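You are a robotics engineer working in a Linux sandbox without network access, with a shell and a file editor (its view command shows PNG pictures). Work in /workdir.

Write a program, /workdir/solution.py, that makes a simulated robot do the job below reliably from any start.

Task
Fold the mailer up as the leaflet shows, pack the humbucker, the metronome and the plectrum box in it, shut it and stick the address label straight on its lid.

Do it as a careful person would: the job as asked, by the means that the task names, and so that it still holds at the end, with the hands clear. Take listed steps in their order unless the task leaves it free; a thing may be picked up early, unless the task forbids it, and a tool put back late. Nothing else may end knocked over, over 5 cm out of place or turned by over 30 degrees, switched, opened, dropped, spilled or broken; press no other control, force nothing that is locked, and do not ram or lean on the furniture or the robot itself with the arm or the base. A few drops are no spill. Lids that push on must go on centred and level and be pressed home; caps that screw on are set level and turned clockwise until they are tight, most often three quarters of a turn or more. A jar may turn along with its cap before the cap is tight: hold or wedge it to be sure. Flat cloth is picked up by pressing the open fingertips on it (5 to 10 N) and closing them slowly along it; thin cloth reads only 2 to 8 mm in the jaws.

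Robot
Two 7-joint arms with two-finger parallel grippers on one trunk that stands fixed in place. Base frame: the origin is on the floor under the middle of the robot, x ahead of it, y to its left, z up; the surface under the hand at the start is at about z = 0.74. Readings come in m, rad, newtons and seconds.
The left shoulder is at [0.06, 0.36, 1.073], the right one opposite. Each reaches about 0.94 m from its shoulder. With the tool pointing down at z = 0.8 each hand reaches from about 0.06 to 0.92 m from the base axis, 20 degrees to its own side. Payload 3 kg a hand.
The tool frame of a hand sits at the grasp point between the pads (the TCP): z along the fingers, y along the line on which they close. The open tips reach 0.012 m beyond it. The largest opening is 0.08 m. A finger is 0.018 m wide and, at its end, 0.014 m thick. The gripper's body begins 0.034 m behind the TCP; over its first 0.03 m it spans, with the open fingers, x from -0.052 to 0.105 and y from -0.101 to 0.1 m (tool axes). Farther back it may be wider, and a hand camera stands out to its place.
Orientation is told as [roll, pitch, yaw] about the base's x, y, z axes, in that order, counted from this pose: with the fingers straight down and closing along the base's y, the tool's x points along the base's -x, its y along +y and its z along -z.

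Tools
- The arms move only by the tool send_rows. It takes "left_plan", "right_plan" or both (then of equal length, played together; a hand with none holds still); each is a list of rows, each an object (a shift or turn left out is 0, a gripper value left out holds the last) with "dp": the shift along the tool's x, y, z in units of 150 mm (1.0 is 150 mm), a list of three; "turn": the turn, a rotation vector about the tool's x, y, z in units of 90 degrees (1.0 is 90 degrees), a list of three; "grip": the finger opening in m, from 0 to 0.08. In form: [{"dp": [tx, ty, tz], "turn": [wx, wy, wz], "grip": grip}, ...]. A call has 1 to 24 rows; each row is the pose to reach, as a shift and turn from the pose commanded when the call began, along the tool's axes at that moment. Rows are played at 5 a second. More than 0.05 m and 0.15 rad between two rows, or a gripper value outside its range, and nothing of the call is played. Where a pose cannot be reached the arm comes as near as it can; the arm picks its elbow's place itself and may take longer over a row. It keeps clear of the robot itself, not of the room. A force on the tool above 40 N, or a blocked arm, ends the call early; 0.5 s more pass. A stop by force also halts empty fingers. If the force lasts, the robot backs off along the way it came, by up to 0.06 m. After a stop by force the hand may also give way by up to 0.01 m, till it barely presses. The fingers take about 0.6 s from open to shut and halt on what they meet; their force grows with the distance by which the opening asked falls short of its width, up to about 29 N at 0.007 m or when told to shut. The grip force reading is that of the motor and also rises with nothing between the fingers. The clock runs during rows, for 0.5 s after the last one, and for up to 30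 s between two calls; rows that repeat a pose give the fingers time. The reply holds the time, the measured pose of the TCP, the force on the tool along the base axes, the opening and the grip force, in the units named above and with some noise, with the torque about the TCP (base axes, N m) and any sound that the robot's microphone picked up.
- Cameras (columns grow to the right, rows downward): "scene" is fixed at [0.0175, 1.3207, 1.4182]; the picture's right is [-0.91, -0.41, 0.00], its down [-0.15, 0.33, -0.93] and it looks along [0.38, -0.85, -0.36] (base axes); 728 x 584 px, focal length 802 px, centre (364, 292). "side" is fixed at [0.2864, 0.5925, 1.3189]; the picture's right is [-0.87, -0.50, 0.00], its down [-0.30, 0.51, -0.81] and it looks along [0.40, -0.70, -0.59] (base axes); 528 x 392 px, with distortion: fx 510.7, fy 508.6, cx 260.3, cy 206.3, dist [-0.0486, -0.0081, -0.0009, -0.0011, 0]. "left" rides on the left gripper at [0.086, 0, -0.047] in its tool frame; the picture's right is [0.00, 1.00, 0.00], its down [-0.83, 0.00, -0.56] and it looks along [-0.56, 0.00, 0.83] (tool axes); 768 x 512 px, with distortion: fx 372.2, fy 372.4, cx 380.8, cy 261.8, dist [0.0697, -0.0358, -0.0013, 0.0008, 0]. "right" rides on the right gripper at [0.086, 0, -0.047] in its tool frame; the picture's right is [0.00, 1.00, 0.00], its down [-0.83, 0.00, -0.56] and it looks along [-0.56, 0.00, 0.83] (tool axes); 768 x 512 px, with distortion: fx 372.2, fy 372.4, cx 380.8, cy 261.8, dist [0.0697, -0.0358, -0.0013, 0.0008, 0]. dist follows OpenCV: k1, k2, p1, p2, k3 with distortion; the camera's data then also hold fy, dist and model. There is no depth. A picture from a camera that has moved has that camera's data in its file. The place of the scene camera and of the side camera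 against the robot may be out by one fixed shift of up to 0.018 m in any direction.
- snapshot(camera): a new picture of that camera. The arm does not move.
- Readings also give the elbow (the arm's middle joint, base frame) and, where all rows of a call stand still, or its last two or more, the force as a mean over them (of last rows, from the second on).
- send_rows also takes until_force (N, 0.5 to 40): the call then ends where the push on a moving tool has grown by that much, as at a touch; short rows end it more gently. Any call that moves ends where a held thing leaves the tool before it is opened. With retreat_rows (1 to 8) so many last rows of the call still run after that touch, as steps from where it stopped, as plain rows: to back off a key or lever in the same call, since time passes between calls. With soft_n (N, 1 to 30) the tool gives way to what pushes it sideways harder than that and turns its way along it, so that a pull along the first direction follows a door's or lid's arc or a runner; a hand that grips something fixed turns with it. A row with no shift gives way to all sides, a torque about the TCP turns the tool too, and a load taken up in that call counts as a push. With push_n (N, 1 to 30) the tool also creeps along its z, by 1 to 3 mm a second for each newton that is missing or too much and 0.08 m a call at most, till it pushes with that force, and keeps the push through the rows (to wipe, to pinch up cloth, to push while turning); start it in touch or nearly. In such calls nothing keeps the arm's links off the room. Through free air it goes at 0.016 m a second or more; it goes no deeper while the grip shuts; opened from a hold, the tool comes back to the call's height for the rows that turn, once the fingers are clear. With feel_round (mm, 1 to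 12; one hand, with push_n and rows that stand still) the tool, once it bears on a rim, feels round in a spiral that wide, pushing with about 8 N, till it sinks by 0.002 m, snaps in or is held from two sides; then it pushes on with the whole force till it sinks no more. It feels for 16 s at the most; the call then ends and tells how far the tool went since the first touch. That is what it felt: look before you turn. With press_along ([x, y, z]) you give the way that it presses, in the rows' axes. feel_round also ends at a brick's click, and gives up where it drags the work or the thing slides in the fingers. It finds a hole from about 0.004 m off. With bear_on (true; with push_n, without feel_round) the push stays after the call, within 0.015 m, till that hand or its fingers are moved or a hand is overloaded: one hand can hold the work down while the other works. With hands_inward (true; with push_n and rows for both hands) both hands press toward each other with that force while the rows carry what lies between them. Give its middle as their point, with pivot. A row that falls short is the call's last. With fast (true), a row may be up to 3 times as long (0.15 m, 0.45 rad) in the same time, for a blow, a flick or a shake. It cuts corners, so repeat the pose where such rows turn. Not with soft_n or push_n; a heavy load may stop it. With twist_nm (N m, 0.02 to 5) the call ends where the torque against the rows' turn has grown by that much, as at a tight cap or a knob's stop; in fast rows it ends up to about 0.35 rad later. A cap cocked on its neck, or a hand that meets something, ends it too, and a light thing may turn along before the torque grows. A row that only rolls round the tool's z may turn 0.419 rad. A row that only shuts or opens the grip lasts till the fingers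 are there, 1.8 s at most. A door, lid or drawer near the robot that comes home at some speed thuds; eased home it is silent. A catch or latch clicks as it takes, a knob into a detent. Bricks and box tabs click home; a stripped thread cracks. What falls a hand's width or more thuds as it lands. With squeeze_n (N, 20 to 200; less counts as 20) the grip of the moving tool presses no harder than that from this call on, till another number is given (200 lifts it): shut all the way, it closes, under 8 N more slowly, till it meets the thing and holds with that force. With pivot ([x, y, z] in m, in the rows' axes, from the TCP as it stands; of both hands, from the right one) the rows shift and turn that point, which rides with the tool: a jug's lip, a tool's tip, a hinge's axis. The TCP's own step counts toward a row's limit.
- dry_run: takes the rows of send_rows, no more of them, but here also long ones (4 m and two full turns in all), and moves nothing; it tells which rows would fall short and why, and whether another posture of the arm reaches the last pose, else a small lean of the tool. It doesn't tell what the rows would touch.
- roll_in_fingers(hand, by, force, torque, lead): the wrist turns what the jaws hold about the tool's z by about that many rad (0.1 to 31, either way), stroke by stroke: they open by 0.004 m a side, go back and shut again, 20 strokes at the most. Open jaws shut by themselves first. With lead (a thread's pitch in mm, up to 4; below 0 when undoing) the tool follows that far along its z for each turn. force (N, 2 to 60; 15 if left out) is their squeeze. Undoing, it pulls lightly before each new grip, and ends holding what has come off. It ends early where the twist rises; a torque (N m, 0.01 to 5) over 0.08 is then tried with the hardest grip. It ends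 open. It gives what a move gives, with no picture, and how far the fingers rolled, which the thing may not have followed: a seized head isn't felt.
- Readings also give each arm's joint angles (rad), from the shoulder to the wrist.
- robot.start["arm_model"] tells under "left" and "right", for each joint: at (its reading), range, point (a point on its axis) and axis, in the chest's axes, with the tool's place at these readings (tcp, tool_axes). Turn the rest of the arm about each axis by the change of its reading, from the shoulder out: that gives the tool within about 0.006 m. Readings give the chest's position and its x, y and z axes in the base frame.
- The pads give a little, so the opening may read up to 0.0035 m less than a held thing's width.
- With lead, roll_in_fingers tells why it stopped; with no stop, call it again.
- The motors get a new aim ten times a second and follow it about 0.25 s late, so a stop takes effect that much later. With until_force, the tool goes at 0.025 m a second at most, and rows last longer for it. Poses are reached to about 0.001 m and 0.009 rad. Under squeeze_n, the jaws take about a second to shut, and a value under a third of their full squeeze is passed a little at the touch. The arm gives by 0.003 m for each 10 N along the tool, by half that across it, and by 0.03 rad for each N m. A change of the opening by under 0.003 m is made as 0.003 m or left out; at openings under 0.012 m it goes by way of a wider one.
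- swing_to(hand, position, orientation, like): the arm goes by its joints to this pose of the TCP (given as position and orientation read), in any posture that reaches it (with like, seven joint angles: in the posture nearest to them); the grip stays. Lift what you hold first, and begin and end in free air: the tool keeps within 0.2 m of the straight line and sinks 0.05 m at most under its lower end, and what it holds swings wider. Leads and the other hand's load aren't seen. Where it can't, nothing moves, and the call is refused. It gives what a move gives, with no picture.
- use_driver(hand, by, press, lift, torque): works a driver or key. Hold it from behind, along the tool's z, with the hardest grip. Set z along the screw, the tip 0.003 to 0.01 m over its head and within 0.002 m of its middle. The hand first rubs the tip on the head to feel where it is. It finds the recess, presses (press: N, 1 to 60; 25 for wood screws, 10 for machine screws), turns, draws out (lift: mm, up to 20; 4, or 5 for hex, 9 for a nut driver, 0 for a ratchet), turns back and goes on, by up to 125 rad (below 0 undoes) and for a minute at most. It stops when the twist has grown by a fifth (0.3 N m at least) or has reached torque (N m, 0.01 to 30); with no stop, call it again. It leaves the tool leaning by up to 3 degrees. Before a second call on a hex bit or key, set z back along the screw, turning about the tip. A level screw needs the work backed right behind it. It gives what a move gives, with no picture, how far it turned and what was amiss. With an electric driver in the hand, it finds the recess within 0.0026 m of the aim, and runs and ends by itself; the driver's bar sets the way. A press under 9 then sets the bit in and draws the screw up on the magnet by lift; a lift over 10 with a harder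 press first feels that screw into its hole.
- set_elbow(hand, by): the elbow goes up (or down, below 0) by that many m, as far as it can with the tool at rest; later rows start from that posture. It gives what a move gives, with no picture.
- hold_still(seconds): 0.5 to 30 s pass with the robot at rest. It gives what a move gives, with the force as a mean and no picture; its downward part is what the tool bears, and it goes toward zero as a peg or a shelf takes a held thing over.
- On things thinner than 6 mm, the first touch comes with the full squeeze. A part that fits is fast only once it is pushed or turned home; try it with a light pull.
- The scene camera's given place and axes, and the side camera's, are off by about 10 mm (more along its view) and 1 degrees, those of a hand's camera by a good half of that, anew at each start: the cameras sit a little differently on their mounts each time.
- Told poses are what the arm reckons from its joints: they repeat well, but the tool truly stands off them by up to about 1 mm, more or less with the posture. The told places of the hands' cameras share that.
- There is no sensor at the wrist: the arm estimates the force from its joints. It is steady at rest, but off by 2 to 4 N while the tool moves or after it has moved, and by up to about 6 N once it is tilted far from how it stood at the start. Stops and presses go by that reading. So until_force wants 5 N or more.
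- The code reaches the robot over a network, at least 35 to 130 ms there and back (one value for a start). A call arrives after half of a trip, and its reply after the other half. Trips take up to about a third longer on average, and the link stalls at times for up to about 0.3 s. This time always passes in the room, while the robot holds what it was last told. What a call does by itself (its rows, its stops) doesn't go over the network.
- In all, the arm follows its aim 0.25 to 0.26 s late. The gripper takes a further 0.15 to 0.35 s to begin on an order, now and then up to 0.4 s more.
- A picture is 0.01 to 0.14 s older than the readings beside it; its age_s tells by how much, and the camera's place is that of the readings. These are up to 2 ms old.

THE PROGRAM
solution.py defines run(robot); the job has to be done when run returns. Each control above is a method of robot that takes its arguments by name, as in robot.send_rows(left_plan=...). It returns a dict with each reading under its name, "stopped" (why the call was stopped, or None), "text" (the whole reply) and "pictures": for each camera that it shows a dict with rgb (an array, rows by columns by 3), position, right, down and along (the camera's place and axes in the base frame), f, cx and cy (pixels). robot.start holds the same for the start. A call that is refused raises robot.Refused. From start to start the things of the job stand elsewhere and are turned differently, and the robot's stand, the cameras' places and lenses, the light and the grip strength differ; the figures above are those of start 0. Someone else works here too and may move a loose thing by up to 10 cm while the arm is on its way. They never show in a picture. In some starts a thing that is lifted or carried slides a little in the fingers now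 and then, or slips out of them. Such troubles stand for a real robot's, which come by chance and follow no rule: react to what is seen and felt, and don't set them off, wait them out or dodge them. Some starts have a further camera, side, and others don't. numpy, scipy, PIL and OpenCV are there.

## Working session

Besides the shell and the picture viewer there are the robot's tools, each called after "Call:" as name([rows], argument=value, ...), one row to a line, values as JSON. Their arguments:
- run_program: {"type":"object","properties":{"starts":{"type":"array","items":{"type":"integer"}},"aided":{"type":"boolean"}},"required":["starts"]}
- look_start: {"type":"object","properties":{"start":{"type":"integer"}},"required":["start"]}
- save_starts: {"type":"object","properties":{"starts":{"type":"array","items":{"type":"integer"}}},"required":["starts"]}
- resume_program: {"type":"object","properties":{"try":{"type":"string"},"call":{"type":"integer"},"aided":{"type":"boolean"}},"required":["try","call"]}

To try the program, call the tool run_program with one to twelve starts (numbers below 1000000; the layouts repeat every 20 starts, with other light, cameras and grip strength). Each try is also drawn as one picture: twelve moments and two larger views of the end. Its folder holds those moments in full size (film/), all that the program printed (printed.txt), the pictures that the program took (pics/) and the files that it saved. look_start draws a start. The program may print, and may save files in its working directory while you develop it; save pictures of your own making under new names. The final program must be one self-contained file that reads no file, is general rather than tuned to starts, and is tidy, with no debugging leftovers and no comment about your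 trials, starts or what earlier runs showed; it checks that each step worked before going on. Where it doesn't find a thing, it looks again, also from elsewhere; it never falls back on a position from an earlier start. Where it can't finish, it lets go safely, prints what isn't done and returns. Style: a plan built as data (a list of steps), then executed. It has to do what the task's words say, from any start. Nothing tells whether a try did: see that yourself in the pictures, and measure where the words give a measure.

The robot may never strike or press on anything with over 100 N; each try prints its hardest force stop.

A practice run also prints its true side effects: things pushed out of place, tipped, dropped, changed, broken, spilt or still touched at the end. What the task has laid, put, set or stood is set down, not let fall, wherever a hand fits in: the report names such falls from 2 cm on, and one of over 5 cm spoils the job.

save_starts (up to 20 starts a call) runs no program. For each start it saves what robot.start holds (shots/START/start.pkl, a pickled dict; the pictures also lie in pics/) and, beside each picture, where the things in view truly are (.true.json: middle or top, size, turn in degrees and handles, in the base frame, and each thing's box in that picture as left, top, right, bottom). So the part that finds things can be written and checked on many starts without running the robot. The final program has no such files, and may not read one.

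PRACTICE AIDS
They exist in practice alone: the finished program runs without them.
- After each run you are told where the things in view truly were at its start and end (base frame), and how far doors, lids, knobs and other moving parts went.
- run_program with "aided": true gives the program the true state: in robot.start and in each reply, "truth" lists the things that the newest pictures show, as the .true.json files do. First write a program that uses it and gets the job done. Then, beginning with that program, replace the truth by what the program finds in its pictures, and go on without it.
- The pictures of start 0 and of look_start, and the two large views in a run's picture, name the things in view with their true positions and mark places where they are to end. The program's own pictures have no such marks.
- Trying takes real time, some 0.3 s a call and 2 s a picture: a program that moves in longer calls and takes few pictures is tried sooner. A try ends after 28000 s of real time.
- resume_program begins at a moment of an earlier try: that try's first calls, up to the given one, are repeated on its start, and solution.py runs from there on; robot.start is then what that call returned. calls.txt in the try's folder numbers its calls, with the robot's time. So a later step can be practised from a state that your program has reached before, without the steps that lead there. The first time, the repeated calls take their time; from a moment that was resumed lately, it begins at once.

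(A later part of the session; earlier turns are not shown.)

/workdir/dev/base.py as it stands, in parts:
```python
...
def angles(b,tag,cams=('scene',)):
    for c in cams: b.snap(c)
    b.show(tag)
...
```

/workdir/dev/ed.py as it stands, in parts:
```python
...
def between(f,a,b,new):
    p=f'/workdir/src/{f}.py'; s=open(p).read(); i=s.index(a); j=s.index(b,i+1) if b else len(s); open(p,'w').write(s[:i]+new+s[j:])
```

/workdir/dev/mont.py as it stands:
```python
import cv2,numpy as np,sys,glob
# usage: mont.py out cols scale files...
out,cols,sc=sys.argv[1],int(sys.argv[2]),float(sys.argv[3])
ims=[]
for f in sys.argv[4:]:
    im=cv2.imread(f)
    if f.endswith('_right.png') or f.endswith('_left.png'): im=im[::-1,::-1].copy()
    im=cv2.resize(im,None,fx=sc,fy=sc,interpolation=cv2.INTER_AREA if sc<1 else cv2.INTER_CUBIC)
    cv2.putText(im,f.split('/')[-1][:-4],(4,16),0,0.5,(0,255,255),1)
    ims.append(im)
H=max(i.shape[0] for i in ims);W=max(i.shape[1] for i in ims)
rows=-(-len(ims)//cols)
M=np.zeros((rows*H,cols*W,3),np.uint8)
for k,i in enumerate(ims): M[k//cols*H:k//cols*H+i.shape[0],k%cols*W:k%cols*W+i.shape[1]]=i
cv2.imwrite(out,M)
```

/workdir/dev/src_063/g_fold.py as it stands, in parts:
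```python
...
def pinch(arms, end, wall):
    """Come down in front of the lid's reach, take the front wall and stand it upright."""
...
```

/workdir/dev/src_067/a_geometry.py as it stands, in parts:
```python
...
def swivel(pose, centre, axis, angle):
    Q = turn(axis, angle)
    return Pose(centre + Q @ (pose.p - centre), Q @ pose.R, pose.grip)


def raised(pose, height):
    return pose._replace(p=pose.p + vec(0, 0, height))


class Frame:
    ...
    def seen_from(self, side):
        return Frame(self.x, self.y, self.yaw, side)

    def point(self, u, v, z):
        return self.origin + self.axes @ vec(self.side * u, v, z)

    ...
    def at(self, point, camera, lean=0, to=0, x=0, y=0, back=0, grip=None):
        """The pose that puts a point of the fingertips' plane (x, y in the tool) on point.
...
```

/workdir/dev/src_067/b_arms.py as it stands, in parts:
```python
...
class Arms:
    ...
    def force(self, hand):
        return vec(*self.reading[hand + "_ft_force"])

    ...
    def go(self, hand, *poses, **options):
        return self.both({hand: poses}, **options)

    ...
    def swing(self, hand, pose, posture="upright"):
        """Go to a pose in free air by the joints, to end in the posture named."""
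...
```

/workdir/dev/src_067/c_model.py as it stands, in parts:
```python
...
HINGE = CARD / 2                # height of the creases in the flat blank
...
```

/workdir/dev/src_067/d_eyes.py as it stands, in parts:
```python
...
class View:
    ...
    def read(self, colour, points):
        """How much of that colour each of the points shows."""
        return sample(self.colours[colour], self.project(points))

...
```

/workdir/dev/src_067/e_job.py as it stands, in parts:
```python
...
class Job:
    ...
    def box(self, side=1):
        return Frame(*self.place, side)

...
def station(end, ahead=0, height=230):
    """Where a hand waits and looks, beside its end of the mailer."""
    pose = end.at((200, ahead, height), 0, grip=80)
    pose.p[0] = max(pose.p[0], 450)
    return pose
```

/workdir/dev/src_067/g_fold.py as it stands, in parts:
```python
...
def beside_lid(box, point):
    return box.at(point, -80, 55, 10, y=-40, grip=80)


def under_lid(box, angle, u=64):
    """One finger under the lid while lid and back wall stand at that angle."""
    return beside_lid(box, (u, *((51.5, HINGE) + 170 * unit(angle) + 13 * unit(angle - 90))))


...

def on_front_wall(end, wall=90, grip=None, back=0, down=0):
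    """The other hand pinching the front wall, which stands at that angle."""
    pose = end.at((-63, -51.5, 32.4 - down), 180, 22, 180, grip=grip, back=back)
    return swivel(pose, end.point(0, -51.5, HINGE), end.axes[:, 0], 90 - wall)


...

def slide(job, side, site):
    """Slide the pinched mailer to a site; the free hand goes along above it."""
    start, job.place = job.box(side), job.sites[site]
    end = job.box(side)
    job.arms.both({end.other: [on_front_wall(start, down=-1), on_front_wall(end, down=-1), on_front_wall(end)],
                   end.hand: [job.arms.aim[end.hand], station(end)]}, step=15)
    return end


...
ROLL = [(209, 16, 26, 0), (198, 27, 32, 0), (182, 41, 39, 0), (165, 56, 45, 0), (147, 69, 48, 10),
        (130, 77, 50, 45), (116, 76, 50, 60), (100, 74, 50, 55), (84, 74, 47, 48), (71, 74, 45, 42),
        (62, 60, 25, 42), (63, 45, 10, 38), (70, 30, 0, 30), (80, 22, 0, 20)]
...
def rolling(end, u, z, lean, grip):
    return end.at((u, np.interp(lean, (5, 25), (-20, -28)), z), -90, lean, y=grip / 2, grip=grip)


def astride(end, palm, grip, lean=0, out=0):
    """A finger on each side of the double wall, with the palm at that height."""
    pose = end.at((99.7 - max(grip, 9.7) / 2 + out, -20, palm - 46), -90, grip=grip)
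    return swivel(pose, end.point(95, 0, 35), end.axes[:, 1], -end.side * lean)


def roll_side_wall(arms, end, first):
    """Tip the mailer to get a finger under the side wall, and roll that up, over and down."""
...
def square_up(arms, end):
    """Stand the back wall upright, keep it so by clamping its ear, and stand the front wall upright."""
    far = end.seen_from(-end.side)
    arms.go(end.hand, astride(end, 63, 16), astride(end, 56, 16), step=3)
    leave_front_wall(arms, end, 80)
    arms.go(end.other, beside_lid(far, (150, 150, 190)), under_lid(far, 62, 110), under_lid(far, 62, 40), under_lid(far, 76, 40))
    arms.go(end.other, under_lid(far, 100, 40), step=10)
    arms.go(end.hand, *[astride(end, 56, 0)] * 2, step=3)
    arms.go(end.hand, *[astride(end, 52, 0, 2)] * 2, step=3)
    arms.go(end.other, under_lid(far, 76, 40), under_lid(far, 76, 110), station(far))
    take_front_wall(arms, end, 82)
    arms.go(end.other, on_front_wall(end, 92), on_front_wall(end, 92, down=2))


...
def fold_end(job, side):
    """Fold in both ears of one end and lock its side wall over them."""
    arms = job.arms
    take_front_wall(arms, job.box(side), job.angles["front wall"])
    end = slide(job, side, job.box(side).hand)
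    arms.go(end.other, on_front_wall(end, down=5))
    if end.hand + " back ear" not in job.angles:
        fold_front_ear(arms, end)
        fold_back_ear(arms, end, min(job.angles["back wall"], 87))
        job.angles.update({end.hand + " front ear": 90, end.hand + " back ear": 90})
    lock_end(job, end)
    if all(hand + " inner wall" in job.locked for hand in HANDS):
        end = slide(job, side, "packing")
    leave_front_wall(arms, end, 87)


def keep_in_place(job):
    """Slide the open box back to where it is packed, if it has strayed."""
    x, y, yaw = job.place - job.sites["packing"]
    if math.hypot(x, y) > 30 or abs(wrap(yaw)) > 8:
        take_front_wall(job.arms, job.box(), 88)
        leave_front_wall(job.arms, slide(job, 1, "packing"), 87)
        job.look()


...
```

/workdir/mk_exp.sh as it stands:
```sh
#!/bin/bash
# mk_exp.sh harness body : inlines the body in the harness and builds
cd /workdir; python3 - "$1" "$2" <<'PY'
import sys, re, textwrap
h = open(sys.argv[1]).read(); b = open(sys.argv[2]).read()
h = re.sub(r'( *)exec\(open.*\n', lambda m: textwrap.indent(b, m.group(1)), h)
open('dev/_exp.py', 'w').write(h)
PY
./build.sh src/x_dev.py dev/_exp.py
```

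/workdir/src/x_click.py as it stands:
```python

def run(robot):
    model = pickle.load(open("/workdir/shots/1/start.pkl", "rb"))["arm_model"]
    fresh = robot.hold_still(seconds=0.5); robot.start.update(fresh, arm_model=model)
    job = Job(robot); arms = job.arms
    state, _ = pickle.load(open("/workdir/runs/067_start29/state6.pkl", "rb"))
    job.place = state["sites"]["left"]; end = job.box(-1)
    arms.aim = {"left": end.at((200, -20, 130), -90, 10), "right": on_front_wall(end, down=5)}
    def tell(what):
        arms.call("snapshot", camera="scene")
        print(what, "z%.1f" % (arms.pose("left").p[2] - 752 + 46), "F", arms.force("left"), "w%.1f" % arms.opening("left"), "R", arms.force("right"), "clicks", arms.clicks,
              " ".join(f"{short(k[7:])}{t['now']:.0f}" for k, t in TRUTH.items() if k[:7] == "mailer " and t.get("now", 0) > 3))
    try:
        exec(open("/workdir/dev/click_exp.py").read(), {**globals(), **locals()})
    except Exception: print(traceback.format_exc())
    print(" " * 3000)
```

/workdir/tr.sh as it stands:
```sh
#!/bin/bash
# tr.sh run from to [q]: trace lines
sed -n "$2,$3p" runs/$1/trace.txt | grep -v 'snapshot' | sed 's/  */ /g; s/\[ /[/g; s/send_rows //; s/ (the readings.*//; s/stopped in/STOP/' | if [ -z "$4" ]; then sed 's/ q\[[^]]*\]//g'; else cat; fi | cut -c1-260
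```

Call:
resume_program(try="067_start29", call=267, aided=true)

```text
start 29: the program ran to its end; ended at 560 s after 56 calls; force stops 0; side effects: po mailer front is still touched; po mailer left side is still touched; po mailer lid is still touched; po mailer left roll is still touched; picture: runs/068_start29/film.png
truly, at the start (base frame, m): mailer middle [0.509, -0.061, 0.741], turned 40.0 degrees; humbucker middle [0.526, 0.279, 0.75], turned -17.0 degrees; mailer inside top [0.507, -0.058, 0.743], turned 40.0 degrees; metronome middle [0.417, 0.269, 0.749], turned -151.0 degrees; plectrum box middle [0.742, 0.317, 0.749], turned -160.0 degrees; address label middle [0.631, -0.321, 0.816], turned -90.0 degrees; label feeder middle [0.684, -0.321, 0.777], turned -90.0 degrees; mailer front wall middle [0.56, -0.12, 0.741], turned to 0.0 degrees (shut 90.0, open 0.0); power plug middle [0.587, 0.451, 0.745], turned 90.0 degrees; power plug middle [0.587, 0.493, 0.745], turned 90.0 degrees; mailer right front ear middle [0.648, -0.043, 0.741], turned to -0.0 degrees (shut 90.0, open 0.0); mailer left front ear middle [0.47, -0.195, 0.741], turned to -0.0 degrees (shut 90.0, open 0.0); power lead middle [0.475, 0.472, 0.742]; patch plug middle [0.594, 0.537, 0.746], turned 90.0 degrees; leaflet middle [0.909, -0.086, 0.873], turned -93.0 degrees; patch plug middle [0.594, 0.579, 0.746], turned 90.0 degrees
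truly, at the end (base frame, m): mailer middle [0.512, 0.009, 0.741], turned -90.0 degrees; humbucker middle [0.511, 0.4, 0.75], turned -8.0 degrees; mailer inside top [0.516, 0.008, 0.743], turned -90.0 degrees; metronome middle [0.409, 0.298, 0.749], turned 83.0 degrees; plectrum box middle [0.742, 0.317, 0.749], turned -160.0 degrees; mailer left front ear middle [0.484, 0.104, 0.766], turned to 89.9 degrees (shut 90.0, open 0.0); mailer left outer wall middle [0.512, 0.107, 0.768], turned to 90.4 degrees (shut 90.0, open 0.0); mailer left inner wall middle [0.512, 0.1, 0.769], turned to 92.7 degrees (shut 90.0, open 0.0); mailer left wall top middle [0.512, 0.103, 0.795], turned to 86.7 degrees (shut 90.0, open 0.0); mailer left back ear middle [0.545, 0.103, 0.769], turned to 90.0 degrees (shut 90.0, open 0.0); mailer right front ear middle [0.46, -0.108, 0.767], turned to 0.2 degrees (shut 90.0, open 0.0); mailer front wall middle [0.461, 0.009, 0.768], turned to 91.4 degrees (shut 90.0, open 0.0); mailer right outer wall middle [0.511, -0.116, 0.742], turned to 0.7 degrees (shut 90.0, open 0.0); mailer right wall top middle [0.51, -0.146, 0.742], turned to 1.2 degrees (shut 90.0, open 0.0); mailer left lid wing middle [0.571, 0.114, 0.845], turned to -1.1 degrees (shut 90.0, open 0.0); mailer right back ear middle [0.565, -0.109, 0.766], turned to -0.8 degrees (shut 90.0, open 0.0)
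truly, parts that move: mailer front wall turns from 90 (shut) to 0 (open) degrees: 0 at the start, -2.4 to 134.8 on the way, 91.4 at the end; mailer right front ear turns from 90 (shut) to 0 (open) degrees: -0 at the start, -0.1 to 1.4 on the way, 0.2 at the end; mailer left front ear turns from 90 (shut) to 0 (open) degrees: -0 at the start, -1 to 151.5 on the way, 89.9 at the end; mailer right outer wall turns from 90 (shut) to 0 (open) degrees: -0 at the start, -0.1 to 2.6 on the way, 0.7 at the end; mailer left outer wall turns from 90 (shut) to 0 (open) degrees: -0 at the start, -0.7 to 90.6 on the way, 90.4 at the end; mailer right lid wing turns from 90 (shut) to 0 (open) degrees: 0 at the start, 0 to 0.1 on the way, 0.1 at the end; mailer right wall top turns from 90 (shut) to 0 (open) degrees: -0 at the start, -0 to 1.5 on the way, 1.2 at the end; mailer tuck flap turns from 90 (shut) to 0 (open) degrees: -0 at the start, -0 to 1.6 on the way, 0.6 at the end
```

```bash
cd /workdir; grep -v '^ *$' runs/068_start29/printed.txt | cut -c1-230
```

```text
start z176.6 F [-1.2  1.6 -0.5] w0.0 R [-3.1  0.7 16.4] clicks 0 fw90 bw74
rolled z75.2 F [-2.  -2.  13.6] w21.7 R [-2.4 -4.1 15.5] clicks 0 fw90 bw74 liw103 lwt53 low90 lfe90 lbe92
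56 z63.8 F [ 0.7 -0.2 16.1] w18.0 R [-1.5 -2.9 13.9] clicks 0 fw90 bw74 liw113 lwt53 low90 lfe89 lbe89
(54, 12) z60.7 F [-0.5 -2.3 10.8] w17.8 R [-1.7 -3.  14. ] clicks 0 fw90 bw74 liw122 lwt44 low90 lfe90 lbe90
(52, 12) z60.5 F [-0.3 -1.7 13.7] w17.4 R [-1.6 -2.2 14.3] clicks 0 fw90 bw74 liw122 lwt45 low90 lfe90 lbe90
(50, 12) z59.9 F [-1.6 -1.4 17.9] w16.4 R [-2.  -2.6 14.8] clicks 0 fw90 bw74 liw122 lwt47 low90 lfe90 lbe90
(48, 12) z59.8 F [-2.2  2.1 24.6] w15.3 R [-1.6 -2.7 14.4] clicks 0 fw90 bw74 liw122 lwt49 low90 lfe90 lbe90
(46, 12) z59.8 F [-2.9  2.5 26.7] w14.7 R [-2.  -2.8 15.2] clicks 0 fw90 bw74 liw121 lwt51 low90 lfe90 lbe90
(44, 12) z59.6 F [-6.   5.4 33.2] w14.6 R [-0.7 -1.5 12.8] clicks 0 fw90 bw74 liw119 lwt53 low90 lfe90 lbe90
squared z58.6 F [-1.2  1.3 13.6] w9.0 R [-2.1 -3.  10.8] clicks 0 fw91 bw90 liw114 lwt66 low90 lfe90 lbe90 l9
(51, 12) z58.1 F [-1.9  3.6 14.1] w11.1 R [ 0.  -1.9  8.7] clicks 0 fw91 bw90 liw107 lwt73 low90 lfe90 lbe89 l9
   [54] :  heard: click
(49, 12) z56.4 F [-1.3  3.9 17.9] w12.0 R [-0.5 -2.2  9.8] clicks 1 fw91 bw90 liw93 lwt86 low90 lfe90 lbe90 l9
```

```bash
cd /workdir; cat > dev/click_exp.py <<'EOF'
roll_side_wall(arms, end, True)
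square_up(arms, end); tell("squared")
for palm, grip in ((51, 12), (49, 12), (47, 12), (45, 12), (43, 12), (41, 12), (39, 12)):
    if arms.force("left")[2] > 33 or arms.clicks: break
    arms.go(end.hand, *[astride(end, palm, grip)] * 3, step=3); tell((palm, grip))
EOF
./mk_exp.sh src/x_click.py dev/click_exp.py
```

```text
(no output)
```

Call:
resume_program(try="067_start29", call=267, aided=true)

```text
start 29: the program ran to its end; ended at 552 s after 47 calls; force stops 0; side effects: po mailer front is still touched; po mailer left inner is still touched; po mailer left roll is still touched; picture: runs/069_start29/film.png
truly, at the start (base frame, m): mailer middle [0.509, -0.061, 0.741], turned 40.0 degrees; humbucker middle [0.526, 0.279, 0.75], turned -17.0 degrees; mailer inside top [0.507, -0.058, 0.743], turned 40.0 degrees; metronome middle [0.417, 0.269, 0.749], turned -151.0 degrees; plectrum box middle [0.742, 0.317, 0.749], turned -160.0 degrees; address label middle [0.631, -0.321, 0.816], turned -90.0 degrees; label feeder middle [0.684, -0.321, 0.777], turned -90.0 degrees; mailer front wall middle [0.56, -0.12, 0.741], turned to 0.0 degrees (shut 90.0, open 0.0); power plug middle [0.587, 0.451, 0.745], turned 90.0 degrees; power plug middle [0.587, 0.493, 0.745], turned 90.0 degrees; mailer right front ear middle [0.648, -0.043, 0.741], turned to -0.0 degrees (shut 90.0, open 0.0); mailer left front ear middle [0.47, -0.195, 0.741], turned to -0.0 degrees (shut 90.0, open 0.0); power lead middle [0.475, 0.472, 0.742]; patch plug middle [0.594, 0.537, 0.746], turned 90.0 degrees; leaflet middle [0.909, -0.086, 0.873], turned -93.0 degrees; patch plug middle [0.594, 0.579, 0.746], turned 90.0 degrees
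truly, at the end (base frame, m): mailer middle [0.511, 0.009, 0.741], turned -90.0 degrees; humbucker middle [0.511, 0.4, 0.75], turned -8.0 degrees; mailer inside top [0.515, 0.009, 0.743], turned -90.0 degrees; metronome middle [0.409, 0.298, 0.749], turned 83.0 degrees; plectrum box middle [0.742, 0.317, 0.749], turned -160.0 degrees; address label middle [0.631, -0.321, 0.816], turned -90.0 degrees; mailer left front ear middle [0.483, 0.104, 0.766], turned to 89.5 degrees (shut 90.0, open 0.0); mailer left outer wall middle [0.511, 0.108, 0.768], turned to 89.9 degrees (shut 90.0, open 0.0); mailer left inner wall middle [0.511, 0.1, 0.771], turned to 106.5 degrees (shut 90.0, open 0.0); mailer left wall top middle [0.511, 0.104, 0.796], turned to 70.4 degrees (shut 90.0, open 0.0); mailer left back ear middle [0.544, 0.105, 0.769], turned to 89.5 degrees (shut 90.0, open 0.0); mailer right front ear middle [0.46, -0.108, 0.766], turned to 0.2 degrees (shut 90.0, open 0.0); mailer front wall middle [0.46, 0.009, 0.768], turned to 91.6 degrees (shut 90.0, open 0.0); mailer right outer wall middle [0.511, -0.116, 0.742], turned to 0.7 degrees (shut 90.0, open 0.0); mailer left lid wing middle [0.57, 0.115, 0.844], turned to 0.0 degrees (shut 90.0, open 0.0); mailer right back ear middle [0.566, -0.108, 0.766], turned to -0.8 degrees (shut 90.0, open 0.0)
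truly, parts that move: mailer front wall turns from 90 (shut) to 0 (open) degrees: 0 at the start, 0 to 91.6 on the way, 91.6 at the end; mailer right front ear turns from 90 (shut) to 0 (open) degrees: -0 at the start, -0 to 0.2 on the way, 0.2 at the end; mailer left front ear turns from 90 (shut) to 0 (open) degrees: -0 at the start, -0 to 91.5 on the way, 89.5 at the end; mailer right outer wall turns from 90 (shut) to 0 (open) degrees: 0.4 at the start, 0 to 2.6 on the way, 0.7 at the end; mailer right wall top turns from 90 (shut) to 0 (open) degrees: 0.2 at the start, 0.2 to 1.5 on the way, 0.9 at the end; mailer right back ear turns from 90 (shut) to 0 (open) degrees: -0.9 at the start, -0.9 to -0.8 on the way, -0.8 at the end; mailer back wall turns from 90 (shut) to 0 (open) degrees: 74 at the start, 74 to 81 on the way, 81 at the end; mailer right inner wall turns from 90 (shut) to 0 (open) degrees: 0 at the start, 0 to 1.3 on the way, 1.3 at the end
```

```bash
cd /workdir; grep -v '^ *$' runs/069_start29/printed.txt | cut -c1-230
```

```text
   [24] square_up: stopped in row 8 (left hand): the held thing left the tool; the commanded pose is now the measured one
squared z58.8 F [ 0.2  0.7 16. ] w9.0 R [-3.4 -2.8 10.5] clicks 0 fw92 liw115 lwt65 bw81 low90 lfe90 lbe90 l9
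(51, 12) z58.5 F [ 0.6  3.6 15.5] w12.2 R [-3.1 -3.1 10.5] clicks 0 fw92 liw110 lwt67 bw81 low90 lfe90 lbe90 l9
(49, 12) z58.3 F [-1.8  5.  21.8] w12.2 R [-2.6 -2.8  9.7] clicks 0 fw92 liw109 lwt68 bw81 low90 lfe90 lbe90 l9
(47, 12) z58.1 F [-3.4  6.1 26. ] w12.2 R [-2.4 -2.6  9.5] clicks 0 fw92 liw108 lwt69 bw81 low90 lfe90 lbe90 l9
(45, 12) z57.9 F [-5.6  7.4 31.3] w12.2 R [-1.7 -2.9  8.4] clicks 0 fw92 liw107 lwt70 bw81 low90 lfe90 lbe90 l9
(43, 12) z57.9 F [-7.6  8.6 36.6] w12.1 R [-1.4 -2.7  7.9] clicks 0 fw92 liw106 lwt70 bw81 low90 lfe90 lbe90 l9
```

```bash
cd /workdir; ./tr.sh 068_start29 20 56 | grep -v "swing\|hold_still" | cut -c1-170; echo; ./tr.sh 069_start29 14 40 | grep -v "swing\|hold_still" | cut -c1-170
```

```text
20 t=509.7 L p[491.8 99.8 766.7] F[-0.5 -2.3 10.8] w17.8 R p[458.8 -58.7 785.1] F[-1.7 -3. 14. ] w2.7 
22 t=511.1 L p[491.8 100. 766.5] F[-0.3 -1.7 13.7] w17.4 R p[458.8 -58.6 785.1] F[-1.6 -2.2 14.3] w2.7 
24 t=512.5 L p[492. 100.6 765.9] F[-1.6 -1.4 17.9] w16.4 R p[458.7 -58.5 785.1] F[-2. -2.6 14.8] w2.7 
26 t=514.5 L p[492.1 101.1 765.8] F[-2.2 2.1 24.6] w15.3 R p[458.7 -58.4 785.1] F[-1.6 -2.7 14.4] w2.7 
28 t=515.8 L p[492.1 101.5 765.8] F[-2.9 2.5 26.7] w14.7 R p[458.7 -58.4 785. ] F[-2. -2.8 15.2] w2.7 
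30 t=517.2 L p[492.2 101.5 765.6] F[-6. 5.4 33.2] w14.6 R p[458.7 -58.4 785. ] F[-0.7 -1.5 12.8] w2.7 
32 square_up t=520.0 L p[490.9 101.2 765.5] F[-0.7 3.1 6.6] w16.2 R p[458.9 -58.4 785. ] F[-2.2 -2.9 15.5] w2.9 
33 square_up/leave_front_wall t=520.9 L p[490.9 101.2 765.5] F[-1.1 3.3 7.1] w16.3 R p[458.4 -58.7 784.9] F[1. -2.8 3.4] w2.9 
34 square_up/leave_front_wall/grip t=522.3 L p[491. 101.2 765.5] F[-1. 3.3 6.9] w16.3 R p[457.5 -58.4 784.5] F[-0.3 0.1 1.2] w29.9 
35 square_up/leave_front_wall t=524.7 L p[491.1 100.9 765.3] F[-1.7 1.3 6.5] w16.3 R p[434.8 -92.4 916.6] F[-1.1 0.2 -0.2] w29.9 
39 square_up t=536.3 L p[491.2 100.9 765. ] F[-0.8 2.3 6.1] w16.4 R p[612.6 -16. 942.3] F[0.4 0.9 1.7] w80.0 
40 square_up t=538.5 L p[491.1 100.9 765. ] F[-0.8 0.9 5.1] w16.4 R p[543. -16.7 951.3] F[2.4 1.4 1. ] w80.0 
41 square_up t=540.3 L p[490.7 103.3 764.8] F[-1.3 -0.9 6.1] w9.0 R p[543. -16.8 951.5] F[2.1 1.6 1.7] w79.9 
42 square_up t=541.5 L p[490.7 103.4 764.7] F[-5.2 0.9 14.2] w9.0 R p[542.8 -16.9 951.5] F[2.1 1.5 1.4] w80.0 
43 square_up t=546.5 L p[490.9 103.5 764.7] F[-2.5 1.2 14.5] w9.0 R p[509.9 -189.8 982.7] F[-0.1 0.8 0.6] w80.0 
47 square_up/take_front_wall t=553.4 L p[491.1 103.6 764.6] F[-1.3 0.2 12.5] w9.0 R p[451.2 -58.2 784.3] F[-1.3 0.1 1.5] w30.0 
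48 square_up/take_front_wall/pinch/grip t=554.9 L p[491.1 103.5 764.6] F[-2.4 0.9 13.9] w9.0 R p[452.8 -58. 784.4] F[0. 0.1 1.1] w2.9 
49 square_up/take_front_wall t=555.9 L p[491.1 103.6 764.6] F[-1.4 0.7 12. ] w9.0 R p[458.7 -57.8 784.8] F[-1.4 -1.2 4.7] w2.9 
50 square_up t=556.9 L p[491.1 103.7 764.6] F[-1.2 1.3 13.6] w9.0 R p[460.4 -57.9 785.1] F[-2.1 -3. 10.8] w2.9 
52 t=558.5 L p[491.6 103. 764.1] F[-1.9 3.6 14.1] w11.1 R p[460.7 -57.8 785. ] F[0. -1.9 8.7] w2.9 
54 t=559.9 L p[491.7 102.6 762.4] F[-1.3 3.9 17.9] w12.0 R p[460.7 -57.7 785.1] F[-0.5 -2.2 9.8] w2.9 heard: click

14 roll_side_wall t=504.0 L p[490.5 94.2 784.6] F[0. 2. 5.8] w29.0 R p[458.6 -58.8 785.1] F[-2.4 -2.6 15.6] w2.7 
15 roll_side_wall t=504.9 L p[491. 97.7 781.8] F[-2.5 1.3 15.8] w21.8 R p[458.6 -58.8 785.1] F[-2.5 -2.5 15.2] w2.7 
16 square_up t=506.6 L p[492.4 99.8 770.9] F[-0.5 0.4 16.5] w18.7 R p[458.6 -58.8 785.1] F[-1.9 -2.5 14.5] w2.7 
17 square_up/leave_front_wall t=507.4 L p[492.5 99.8 769.7] F[-0.5 1.1 15.6] w18.6 R p[458.3 -58.7 785.1] F[0.7 -2.3 2.9] w2.7 
18 square_up/leave_front_wall/grip t=508.6 L p[492.5 100. 769.2] F[-0.1 1.1 14.4] w18.3 R p[456.8 -58.4 784.2] F[-0.5 -0.3 1.5] w29.8 
19 square_up/leave_front_wall t=511.0 L p[491. 100.2 766. ] F[-1.6 1.9 6.7] w20.2 R p[434.8 -92.6 915.9] F[-0.1 -0.3 -0.7] w29.8 
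23 square_up t=523.4 L p[491. 101.2 765.8] F[-0.9 3.4 5.6] w16.7 R p[612.1 -17.3 941.6] F[1.4 0.2 0.6] w80.0 
24 square_up t=526.2 L p[490.3 101. 765.4] F[-0.4 0.7 0.2] w16.1 R p[542.7 -17.6 950.8] F[1.6 0.3 1.2] w80.0 STOP row 8 (left hand): the held thing left the tool; the com
25 square_up t=527.1 L p[490.6 101.1 765.3] F[-1.9 0.6 8.7] w16.4 R p[542.7 -17.8 951.1] F[1.6 0.2 1.2] w80.0 
26 square_up t=528.3 L p[490.9 104. 765. ] F[-0.1 0.4 7.2] w10.1 R p[542.7 -16.8 951.5] F[1.9 0. 1. ] w80.0 
27 square_up t=529.6 L p[490.9 104.1 764.9] F[-3.2 0.8 17.1] w10.1 R p[542.4 -16.9 951.5] F[1.2 0.7 0.7] w80.0 
28 square_up t=534.4 L p[491.4 104.1 764.8] F[-0.9 -0.3 15.1] w9.9 R p[509.8 -189.8 982.5] F[0.1 0.2 0.4] w80.0 
32 square_up/take_front_wall t=541.4 L p[492. 104.2 764.7] F[-2.2 0. 17.8] w9.5 R p[452.4 -58.8 784.5] F[-1.2 0.3 1.6] w30.0 
33 square_up/take_front_wall/pinch/grip t=542.6 L p[492.5 104.4 764.8] F[0. 0.1 15.3] w9.0 R p[452.3 -59.2 784.4] F[-2.9 -1.2 1.4] w2.9 
34 square_up/take_front_wall t=543.6 L p[492.5 104.6 764.8] F[0.1 0.4 15.5] w9.0 R p[459.1 -59.1 785.1] F[-3.2 -1.1 5.7] w2.9 
35 square_up t=544.7 L p[492.5 104.6 764.8] F[0.2 0.7 16. ] w9.0 R p[460.6 -59.3 785. ] F[-3.4 -2.8 10.5] w2.9 
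37 t=546.1 L p[492.6 104. 764.5] F[0.6 3.6 15.5] w12.2 R p[460.7 -59.3 785. ] F[-3.1 -3.1 10.5] w2.9 
39 t=547.5 L p[492.7 103.9 764.3] F[-1.8 5. 21.8] w12.2 R p[460.7 -59.2 785. ] F[-2.6 -2.8 9.7] w2.9 
```

```bash
cd /workdir; python3 - <<'EOF'
exec(open('dev/ed.py').read())
between('g_fold','def on_front_wall','def slide','''def on_front_wall(end, wall=90, grip=None, back=0, down=0, ahead=0):
    """The other hand pinching the front wall, which stands at that angle."""
    pose = end.at((-63, -51.5 - ahead, 32.4 - down), 180, 22, 180, grip=grip, back=back)
    return swivel(pose, end.point(0, -51.5, HINGE), end.axes[:, 0], 90 - wall)


def above_front_wall(end, grip):
    """The way down to the front wall, in front of the lid's reach."""
    way = [on_front_wall(end, 90, grip, back, ahead=ahead) for back, ahead in ((90, 32), (38, 10), (12, 8))]
    return [raised(way[0], 60), *way]


def take_front_wall(arms, end):
    """Pinch the front wall, which stands it upright."""
    way = above_front_wall(end, 46)
    arms.swing(end.other, way[0], "lean out")
    arms.go(end.other, *way[1:], on_front_wall(end, 90, 34, 1, ahead=3), on_front_wall(end, 90, 20))
    arms.pinch(end.other, "the front wall")


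def leave_front_wall(arms, end):
    arms.go(end.other, on_front_wall(end))
    arms.grip(end.other, 32)
    arms.go(end.other, *above_front_wall(end, 32)[::-1])
    arms.swing(end.other, station(end.seen_from(-end.side)))


''')
s=open('src/g_fold.py').read()
import re
s=s.replace('leave_front_wall(arms, end, 80)','leave_front_wall(arms, end)').replace('leave_front_wall(arms, end, 87)','leave_front_wall(arms, end)').replace('take_front_wall(arms, end, 82)','take_front_wall(arms, end)').replace('take_front_wall(arms, job.box(side), job.angles["front wall"])','take_front_wall(arms, job.box(side))').replace('take_front_wall(job.arms, job.box(), 88)','take_front_wall(job.arms, job.box())').replace('slide(job, 1, "packing"), 87)','slide(job, 1, "packing"))')
open('src/g_fold.py','w').write(s)
EOF
cat dev/ed.py; grep -n "front_wall(" src/g_fold.py | head -30
cat > dev/click_exp.py <<'EOF'
last = ROLL.pop()
roll_side_wall(arms, end, True); tell("rolled")
far = end.seen_from(-end.side)
leave_front_wall(arms, end); tell("left FW")
arms.go(end.other, beside_lid(far, (150, 150, 190)), under_lid(far, 62, 110), under_lid(far, 62, 40), under_lid(far, 76, 40))
arms.go(end.other, under_lid(far, 104, 40), step=10); tell("lid pushed")
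arms.go(end.hand, rolling(end, *last), step=12); tell("last")
arms.go(end.hand, astride(end, 63, 16), astride(end, 56, 14), step=3); tell("56")
arms.go(end.hand, *[astride(end, 53, 12)] * 2, step=3); tell("53")
arms.go(end.other, under_lid(far, 76, 40), under_lid(far, 76, 110), station(far)); tell("lid left")
take_front_wall(arms, end); tell("FW taken")
arms.go(end.other, on_front_wall(end, 92), on_front_wall(end, 92, down=2)); tell("squared")
for palm, grip in ((51, 12), (49, 12), (47, 12), (45, 12), (43, 12), (41, 12), (39, 12)):
    if arms.force("left")[2] > 33 or arms.clicks: break
    arms.go(end.hand, *[astride(end, palm, grip)] * 3, step=3); tell((palm, grip))
EOF
./mk_exp.sh src/x_click.py dev/click_exp.py
```

```text
def sub(f,a,b,n=1):
    p=f'/workdir/src/{f}.py'; s=open(p).read(); assert s.count(a)>=1,(f,a); open(p,'w').write(s.replace(a,b) if n==0 else s.replace(a,b,n))
def between(f,a,b,new):
    p=f'/workdir/src/{f}.py'; s=open(p).read(); i=s.index(a); j=s.index(b,i+1) if b else len(s); open(p,'w').write(s[:i]+new+s[j:])
59:def behind_front_wall(box, angle, gap=0):
70:def fold_front_wall(job):
77:    arms.go("right", *way_in[1:], behind_front_wall(box, -4, 14),
78:            *[behind_front_wall(box, a) for a in np.linspace(-4, 143, 16)])
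80:    arms.go("right", *[behind_front_wall(box, a) for a in (124, 105, 87, 68)], behind_front_wall(box, 68, 25), *way_in[::-1])
107:def on_front_wall(end, wall=90, grip=None, back=0, down=0, ahead=0):
113:def above_front_wall(end, grip):
115:    way = [on_front_wall(end, 90, grip, back, ahead=ahead) for back, ahead in ((90, 32), (38, 10), (12, 8))]
119:def take_front_wall(arms, end):
121:    way = above_front_wall(end, 46)
123:    arms.go(end.other, *way[1:], on_front_wall(end, 90, 34, 1, ahead=3), on_front_wall(end, 90, 20))
127:def leave_front_wall(arms, end):
128:    arms.go(end.other, on_front_wall(end))
130:    arms.go(end.other, *above_front_wall(end, 32)[::-1])
138:    job.arms.both({end.other: [on_front_wall(start, down=-1), on_front_wall(end, down=-1), on_front_wall(end)],
200:    tipped = swivel(on_front_wall(end, 85), end.point(-heel, 0, 0), end.axes[:, 1], -end.side * angle)
205:    arms.both({end.other: [tipped, on_front_wall(end), on_front_wall(end, down=5)], end.hand: path[:2]}, step=8)
214:    leave_front_wall(arms, end)
220:    take_front_wall(arms, end)
221:    arms.go(end.other, on_front_wall(end, 92), on_front_wall(end, 92, down=2))
249:    take_front_wall(arms, job.box(side))
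251:    arms.go(end.other, on_front_wall(end, down=5))
259:    leave_front_wall(arms, end)
266:        take_front_wall(job.arms, job.box())
267:        leave_front_wall(job.arms, slide(job, 1, "packing"))
```

Call:
resume_program(try="067_start29", call=267, aided=true)

```text
start 29: the program ran to its end; ended at 538 s after 38 calls; force stops 1, the hardest at 40 N; side effects: po mailer left side is still touched; po mailer left inner is still touched; po mailer left roll is still touched; picture: runs/070_start29/film.png
truly, at the start (base frame, m): mailer middle [0.509, -0.061, 0.741], turned 40.0 degrees; humbucker middle [0.526, 0.279, 0.75], turned -17.0 degrees; mailer inside top [0.507, -0.058, 0.743], turned 40.0 degrees; metronome middle [0.417, 0.269, 0.749], turned -151.0 degrees; plectrum box middle [0.742, 0.317, 0.749], turned -160.0 degrees; address label middle [0.631, -0.321, 0.816], turned -90.0 degrees; label feeder middle [0.684, -0.321, 0.777], turned -90.0 degrees; mailer front wall middle [0.56, -0.12, 0.741], turned to 0.0 degrees (shut 90.0, open 0.0); power plug middle [0.587, 0.451, 0.745], turned 90.0 degrees; power plug middle [0.587, 0.493, 0.745], turned 90.0 degrees; mailer right front ear middle [0.648, -0.043, 0.741], turned to -0.0 degrees (shut 90.0, open 0.0); mailer left front ear middle [0.47, -0.195, 0.741], turned to -0.0 degrees (shut 90.0, open 0.0); power lead middle [0.475, 0.472, 0.742]; patch plug middle [0.594, 0.537, 0.746], turned 90.0 degrees; leaflet middle [0.909, -0.086, 0.873], turned -93.0 degrees; patch plug middle [0.594, 0.579, 0.746], turned 90.0 degrees
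truly, at the end (base frame, m): mailer middle [0.513, 0.009, 0.742], turned -90.0 degrees; humbucker middle [0.511, 0.4, 0.75], turned -8.0 degrees; mailer inside top [0.517, 0.009, 0.743], turned -90.0 degrees; metronome middle [0.409, 0.298, 0.749], turned 83.0 degrees; plectrum box middle [0.742, 0.317, 0.749], turned -160.0 degrees; address label middle [0.631, -0.321, 0.816], turned -90.0 degrees; mailer left front ear middle [0.479, 0.104, 0.77], turned to 89.8 degrees (shut 90.0, open 0.0); mailer left outer wall middle [0.513, 0.107, 0.768], turned to 90.3 degrees (shut 90.0, open 0.0); mailer left inner wall middle [0.513, 0.101, 0.772], turned to 117.5 degrees (shut 90.0, open 0.0); mailer left wall top middle [0.513, 0.104, 0.796], turned to 62.1 degrees (shut 90.0, open 0.0); mailer left back ear middle [0.546, 0.104, 0.77], turned to 89.8 degrees (shut 90.0, open 0.0); mailer right front ear middle [0.459, -0.109, 0.766], turned to 0.2 degrees (shut 90.0, open 0.0); mailer front wall middle [0.458, 0.008, 0.767], turned to 80.7 degrees (shut 90.0, open 0.0); mailer right outer wall middle [0.514, -0.116, 0.742], turned to 0.3 degrees (shut 90.0, open 0.0); mailer left lid wing middle [0.575, 0.115, 0.844], turned to 0.0 degrees (shut 90.0, open 0.0); mailer right wall top middle [0.514, -0.146, 0.742], turned to 1.0 degrees (shut 90.0, open 0.0)
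truly, parts that move: mailer front wall turns from 90 (shut) to 0 (open) degrees: 0 at the start, 0 to 90.1 on the way, 80.7 at the end; mailer right front ear turns from 90 (shut) to 0 (open) degrees: -0 at the start, -0 to 0.2 on the way, 0.2 at the end; mailer left front ear turns from 90 (shut) to 0 (open) degrees: -0 at the start, -0 to 91.4 on the way, 89.8 at the end; mailer right outer wall turns from 90 (shut) to 0 (open) degrees: 0.4 at the start, 0.3 to 2.6 on the way, 0.3 at the end; mailer right wall top turns from 90 (shut) to 0 (open) degrees: 0.2 at the start, 0.2 to 1.5 on the way, 1 at the end; mailer right back ear turns from 90 (shut) to 0 (open) degrees: -0.9 at the start, -0.9 to -0.8 on the way, -0.8 at the end; mailer back wall turns from 90 (shut) to 0 (open) degrees: 74 at the start, 74 to 80.4 on the way, 80.4 at the end; mailer right inner wall turns from 90 (shut) to 0 (open) degrees: 0 at the start, 0 to 1.3 on the way, 1.3 at the end
```

```bash
cd /workdir; grep -v '^ *$' runs/070_start29/printed.txt | cut -c1-230
```

```text
rolled z78.2 F [0.3 0.1 4.6] w30.0 R [-1.5 -3.3 14.2] clicks 0 fw90 liw84 lwt58 bw75 low90 lfe90 lbe94
left FW z76.8 F [0.  1.9 1.8] w30.2 R [-0.7  1.6 -0.1] clicks 0 fw80 liw87 lwt57 bw75 low88 lfe89 lbe90 l8
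lid pushed z77.3 F [-0.6  0.5  2. ] w30.4 R [2.6 0.2 0.9] clicks 0 fw80 liw99 lwt55 bw75 low89 lfe89 lbe89 l17
last z70.6 F [1.7 4.1 4.9] w22.3 R [2.8 0.  0.9] clicks 0 fw80 liw112 lwt53 bw76 low90 lfe89 lbe89 l20
56 z61.4 F [ 2.3  2.7 10.9] w16.3 R [2.7 0.  0.8] clicks 0 fw80 liw122 lwt53 bw77 low90 lfe90 lbe90 l22
53 z59.9 F [ 1.5  0.8 12.4] w16.2 R [2.8 0.1 0.9] clicks 0 fw80 liw122 lwt52 bw78 low90 lfe90 lbe90 l21
lid left z59.2 F [ 1.3  2.9 12.4] w13.2 R [-0.2  1.1  0. ] clicks 0 fw80 liw120 lwt59 bw80 low90 lfe90 lbe90 l9
   [37] take_front_wall: stopped in row 6 (right hand): the force on the tool passed its limit at 40 N (the readings are from after the stop); the commanded pose is now the measured one
Traceback (most recent call last):
  File "solution.py", line 1833, in run
    take_front_wall(arms, end); tell("FW taken")
    ~~~~~~~~~~~~~~~^^^^^^^^^^^
  File "solution.py", line 1223, in take_front_wall
    arms.go(end.other, *way[1:], on_front_wall(end, 90, 34, 1, ahead=3), on_front_wall(end, 90, 20))
    ~~~~~~~^^^^^^^^^^^^^^^^^^^^^^^^^^^^^^^^^^^^^^^^^^^^^^^^^^^^^^^^^^^^^^^^^^^^^^^^^^^^^^^^^^^^^^^^^
  File "solution.py", line 237, in go
    return self.both({hand: poses}, **options)
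           ~~~~~~~~~^^^^^^^^^^^^^^^^^^^^^^^^^^
  File "solution.py", line 233, in both
    raise Trouble(stopped or "a pose is out of reach")
<run_path>.Trouble: stopped in row 6 (right hand): the force on the tool passed its limit at 40 N (the readings are from after the stop); the commanded pose is now the measured one
```

```bash
cd /workdir; ./tr.sh 070_start29 30 38 q| cut -c1-330; ls runs/070_start29/pics runs/070_start29/film
```

```text
30 t=526.2 L p[492.5 101.8 765.9] F[1.5 0.8 12.4] w16.2 q[0.61, 0.49, -0.06, 2.35, 0.1, 0.3, 0.45] R p[531.4 -17.7 948.9] F[2.8 0.1 0.9] w79.8 q[0.56, 0.27, -0.13, 2.18, 1.33, 0.98, -0.71] 
32 t=531.8 L p[492.6 103.9 765.2] F[1.3 2.9 12.4] w13.2 q[0.62, 0.49, -0.07, 2.35, 0.1, 0.3, 0.46] R p[510.2 -189.8 981.6] F[-0.2 1.1 0. ] w79.8 q[0.6, -0.08, -0.24, 2.41, -0.02, 0.81, -1.19] 
34 swing_to take_front_wall/swing t=533.8 L p[492.5 103.9 765.1] F[1.1 2.8 12.3] w12.9 q[0.62, 0.49, -0.07, 2.35, 0.1, 0.3, 0.46] R p[426. -91. 927.2] F[-0.3 0. 1.6] w79.8 q[1.12, -0.09, -0.52, 2.64, 0.66, 0.45, -1.55] 
35 hold_still take_front_wall/swing/wait t=534.9 L p[492.5 103.6 765.1] F[0.7 2.6 12.3] w12.9 q[0.62, 0.49, -0.07, 2.35, 0.1, 0.3, 0.47] R p[426.2 -91.1 927.3] F[-0.2 0.1 1.6] w79.8 q[1.12, -0.09, -0.52, 2.64, 0.66, 0.45, -1.55] 
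36 take_front_wall/swing t=536.2 L p[492.5 103.6 765. ] F[0. 2.6 12.6] w12.8 q[0.62, 0.49, -0.07, 2.35, 0.1, 0.3, 0.47] R p[426.3 -91.4 926.6] F[0.3 -0.1 0.8] w45.6 q[1.13, -0.09, -0.52, 2.64, 0.67, 0.44, -1.56] 
37 take_front_wall t=538.1 L p[492.7 103.7 765. ] F[-0.4 1.2 0.6] w8.9 q[0.62, 0.49, -0.07, 2.35, 0.1, 0.3, 0.46] R p[450.3 -66.9 807.5] F[-0.8 0. 0. ] w33.7 q[1.13, 0.39, -0.45, 2.41, 1.35, 0.46, -2.11] STOP row 6 (right hand): the force on the tool passed it
runs/070_start29/film:
00_482s.png
01_504s.png
02_504s.png
03_513s.png
04_521s.png
05_522s.png
06_522s.png
07_524s.png
08_526s.png
09_532s.png
10_532s.png
11_538s.png

runs/070_start29/pics:
326_scene.json
326_scene.png
333_scene.json
333_scene.png
336_scene.json
336_scene.png
338_scene.json
338_scene.png
340_scene.json
340_scene.png
342_scene.json
342_scene.png
344_scene.json
344_scene.png
```

```bash
cd /workdir; python3 - <<'EOF'
from PIL import Image
import glob
fs=sorted(glob.glob('runs/070_start29/pics/*_scene.png'))
ims=[Image.open(f) for f in fs]+[Image.open('runs/070_start29/film/11_538s.png')]
print([i.size for i in ims])
EOF
python3 dev/mont.py v/a.png 3 0.8 runs/070_start29/film/{02,04,06,08,10,11}*.png
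```

```text
[(728, 584), (728, 584), (728, 584), (728, 584), (728, 584), (728, 584), (728, 584), (640, 400)]
```

View /workdir/v/a.png

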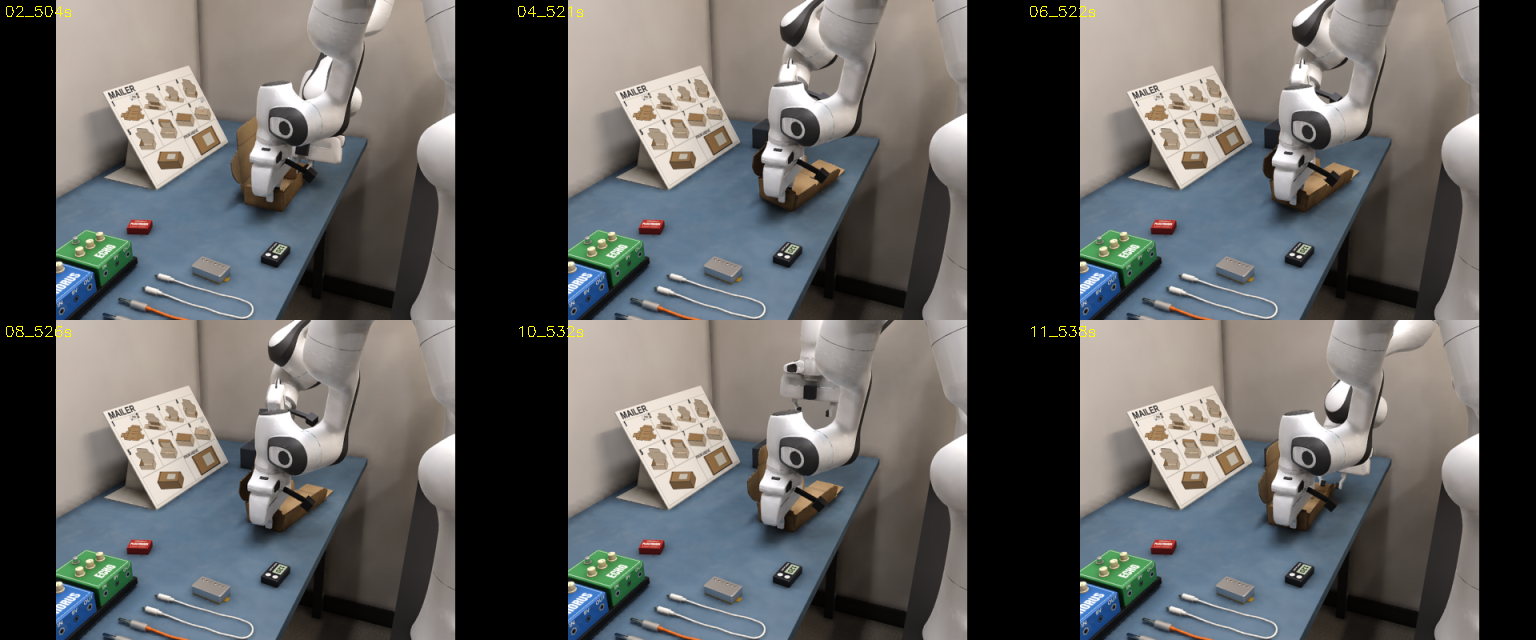

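```bash
cd /workdir; ls sim; grep -n -i "crease\|plastic\|yield\|frictionloss\|rest" sim/rep*.py sim/world*.py sim/fake*.py 2>/dev/null | head -30; for r in 066_start5 067_start22 067_start94 067_start36 067_start50 063_start1 063_start16; do grep -A3 "^== 6" runs/$r/printed.txt | grep mailer | cut -c1-200; done
```

```text
k1.py
k10.py
k2.py
k3.py
k4.py
k5.py
k6.py
k7.py
k8.py
k9.py
kin.py
kp.py
lab.py
layouts.pkl
lsim.py
plan20.py
t0.py
t1.py
t10.py
t11.py
t12.py
t13.py
t14.py
t15.py
t16.py
t17.py
t2.py
t3.py
t4.py
t5.py
t6.py
t7.py
t8.py
t9.py
whole.py
   mailer [519.3   9.  -89.6] err [0.3 1.  0.4] bw88/88 fw94/90 l7/6 lfe90/89 lbe90/89 low90/90 lwt90/87 liw90/92 | 
   mailer [509.1  15.  -90.3] err [ 0.1  2.  -0.3] bw88/88 fw94/90 l6/6 lfe90/89 lbe90/89 low90/90 lwt90/89 liw90/91 | 
```

```bash
cd /workdir; grep -n -i "crease\|plastic\|yield\|frictionloss\|rest" sim/lsim.py | head -30; for r in 066_start5 067_start22 067_start94 067_start36 067_start50 063_start1 063_start16 066_start16; do echo $r; sed -n '/^== 5/,/^== 7/p' runs/$r/printed.txt | grep "mailer" | cut -c1-200; done
```

```text
1:"""rough local replica: floating hands + creased blank"""
70:    def __init__(s,pose=(0.53,0,-90),edge=0.41,items={},feeder=None,rest={},watch=True):
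74:        s.rest=np.array([float(rest.get(n,0)) for n in s.names]); s.peak=np.where(s.rest>0,s.rest/0.625+6.5,0)
75:        d.qpos[s.q]=np.radians(s.rest)
86:    def crease(s,dt):
88:        s.rest=np.maximum(s.rest,0.52*(th-6.5))
89:        tgt=0.625*(th-6.5); s.rest+=np.maximum(tgt-s.rest,0)*min(1,dt/3)
90:        s.rest=np.minimum(s.rest,th+0.48*(s.peak-6.5)+6.5)
92:        s.m.jnt_stiffness[s.j]=My/np.radians(back); s.m.qpos_spring[s.q]=np.radians(s.rest)
98:        m,d=s.m,s.d; s.crease(0.01)
175:        q0=s.J[hand]; q,e=kin.nearest(hand,q0 if like is None else like,np.array(position),Rot.from_euler('xyz',orientation).as_matrix()@DOWN)
180:        s.run(min(seconds,0.5)); rest=seconds-0.5
181:        while rest>0: s.crease(min(rest,2)); s.run(0.03); rest-=2
187:        return st,s.rest.copy(),s.peak.copy(),dict(s.cmd),dict(s.g),dict(s.gnow)
189:        mujoco.mj_setState(s.m,s.d,x[0],mujoco.mjtState.mjSTATE_INTEGRATION); s.rest,s.peak,s.cmd,s.g,s.gnow=x[1].copy(),x[2].copy(),dict(x[3]),dict(x[4]),dict(x[5]); s.run(.03); s.start=s.reply()
066_start5
   mailer [326.7  43.6 -86.5] err [ 0.7 -0.4 -0.5] bw82/82 fw82/80 l9/9 | 
   mailer [510.7   6.4 -90.2] err [ 0.7  0.4 -0.2] bw88/88 fw94/90 l7/6 lfe90/89 lbe90/89 low98/90 lwt99/88 liw91/91 | 
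067_start22
   mailer [421.7  40.7 271. ] err [ -0.3   0.7 360. ] bw82/82 fw79/79 l9/10 | 
   mailer [510.6  -4.5 -90.2] err [-0.4  1.5 -0.2] low90/90 lwt90/87 liw90/92 bw89/88 fw93/90 l6/7 lfe90/89 lbe90/89 | 
067_start94
   mailer [529.5  42.  -87.5] err [0.5 1.  0.5] bw82/82 fw80/79 l9/10 | 
   mailer [519.8  12.2 -90. ] err [-0.2  1.2  0. ] low90/90 lwt90/84 liw90/95 bw88/88 fw94/90 l6/7 lfe90/89 lbe90/89 | 
067_start36
   mailer [369.   39.8 270.3] err [ -0.   -0.2 360.3] bw82/82 fw80/79 l7/8 | 
   mailer [510.  15. -90.] err [-1.  0.  0.] low0/52 lwt0/40 liw0/69 bw82/81 fw80/80 l7/5 lfe90/85 lbe90/80 | 
Giving up: the mailer does not look as it should
067_start50
   mailer [426.  42. -87.] err [-1.  0. -0.] bw82/81 fw80/80 l9/10 | lbe/6
   mailer [510.  10. -90.] err [-2.  0.  0.] low0/52 lwt0/38 liw0/70 bw82/80 fw80/80 l9/10 lfe90/87 lbe90/81 | 
Giving up: the mailer does not look as it should
063_start1
   mailer [528.1  40.8 -88.4] err [ 0.1 -0.2 -0.4] bw82/82 fw82/80 l8/9 | 
   mailer [519.3   9.  -89.6] err [0.3 1.  0.4] bw88/88 fw94/90 l7/6 lfe90/89 lbe90/89 low90/90 lwt90/87 liw90/92 | 
063_start16
   mailer [373.8  39.7 270.2] err [ -0.2  -0.3 360.2] bw82/82 fw80/80 l7/9 | 
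   mailer [509.1  15.  -90.3] err [ 0.1  2.  -0.3] bw88/88 fw94/90 l6/6 lfe90/89 lbe90/89 low90/90 lwt90/89 liw90/91 | 
066_start16
   mailer [364.4  40.  268.7] err [ -0.6  -0.  359.7] bw82/82 fw81/80 l7/8 | 
   mailer [511.1  15.4 -89.7] err [0.1 1.4 0.3] bw89/88 fw94/90 l7/8 lfe90/89 lbe90/90 low96/90 lwt99/79 liw91/100 | 
```

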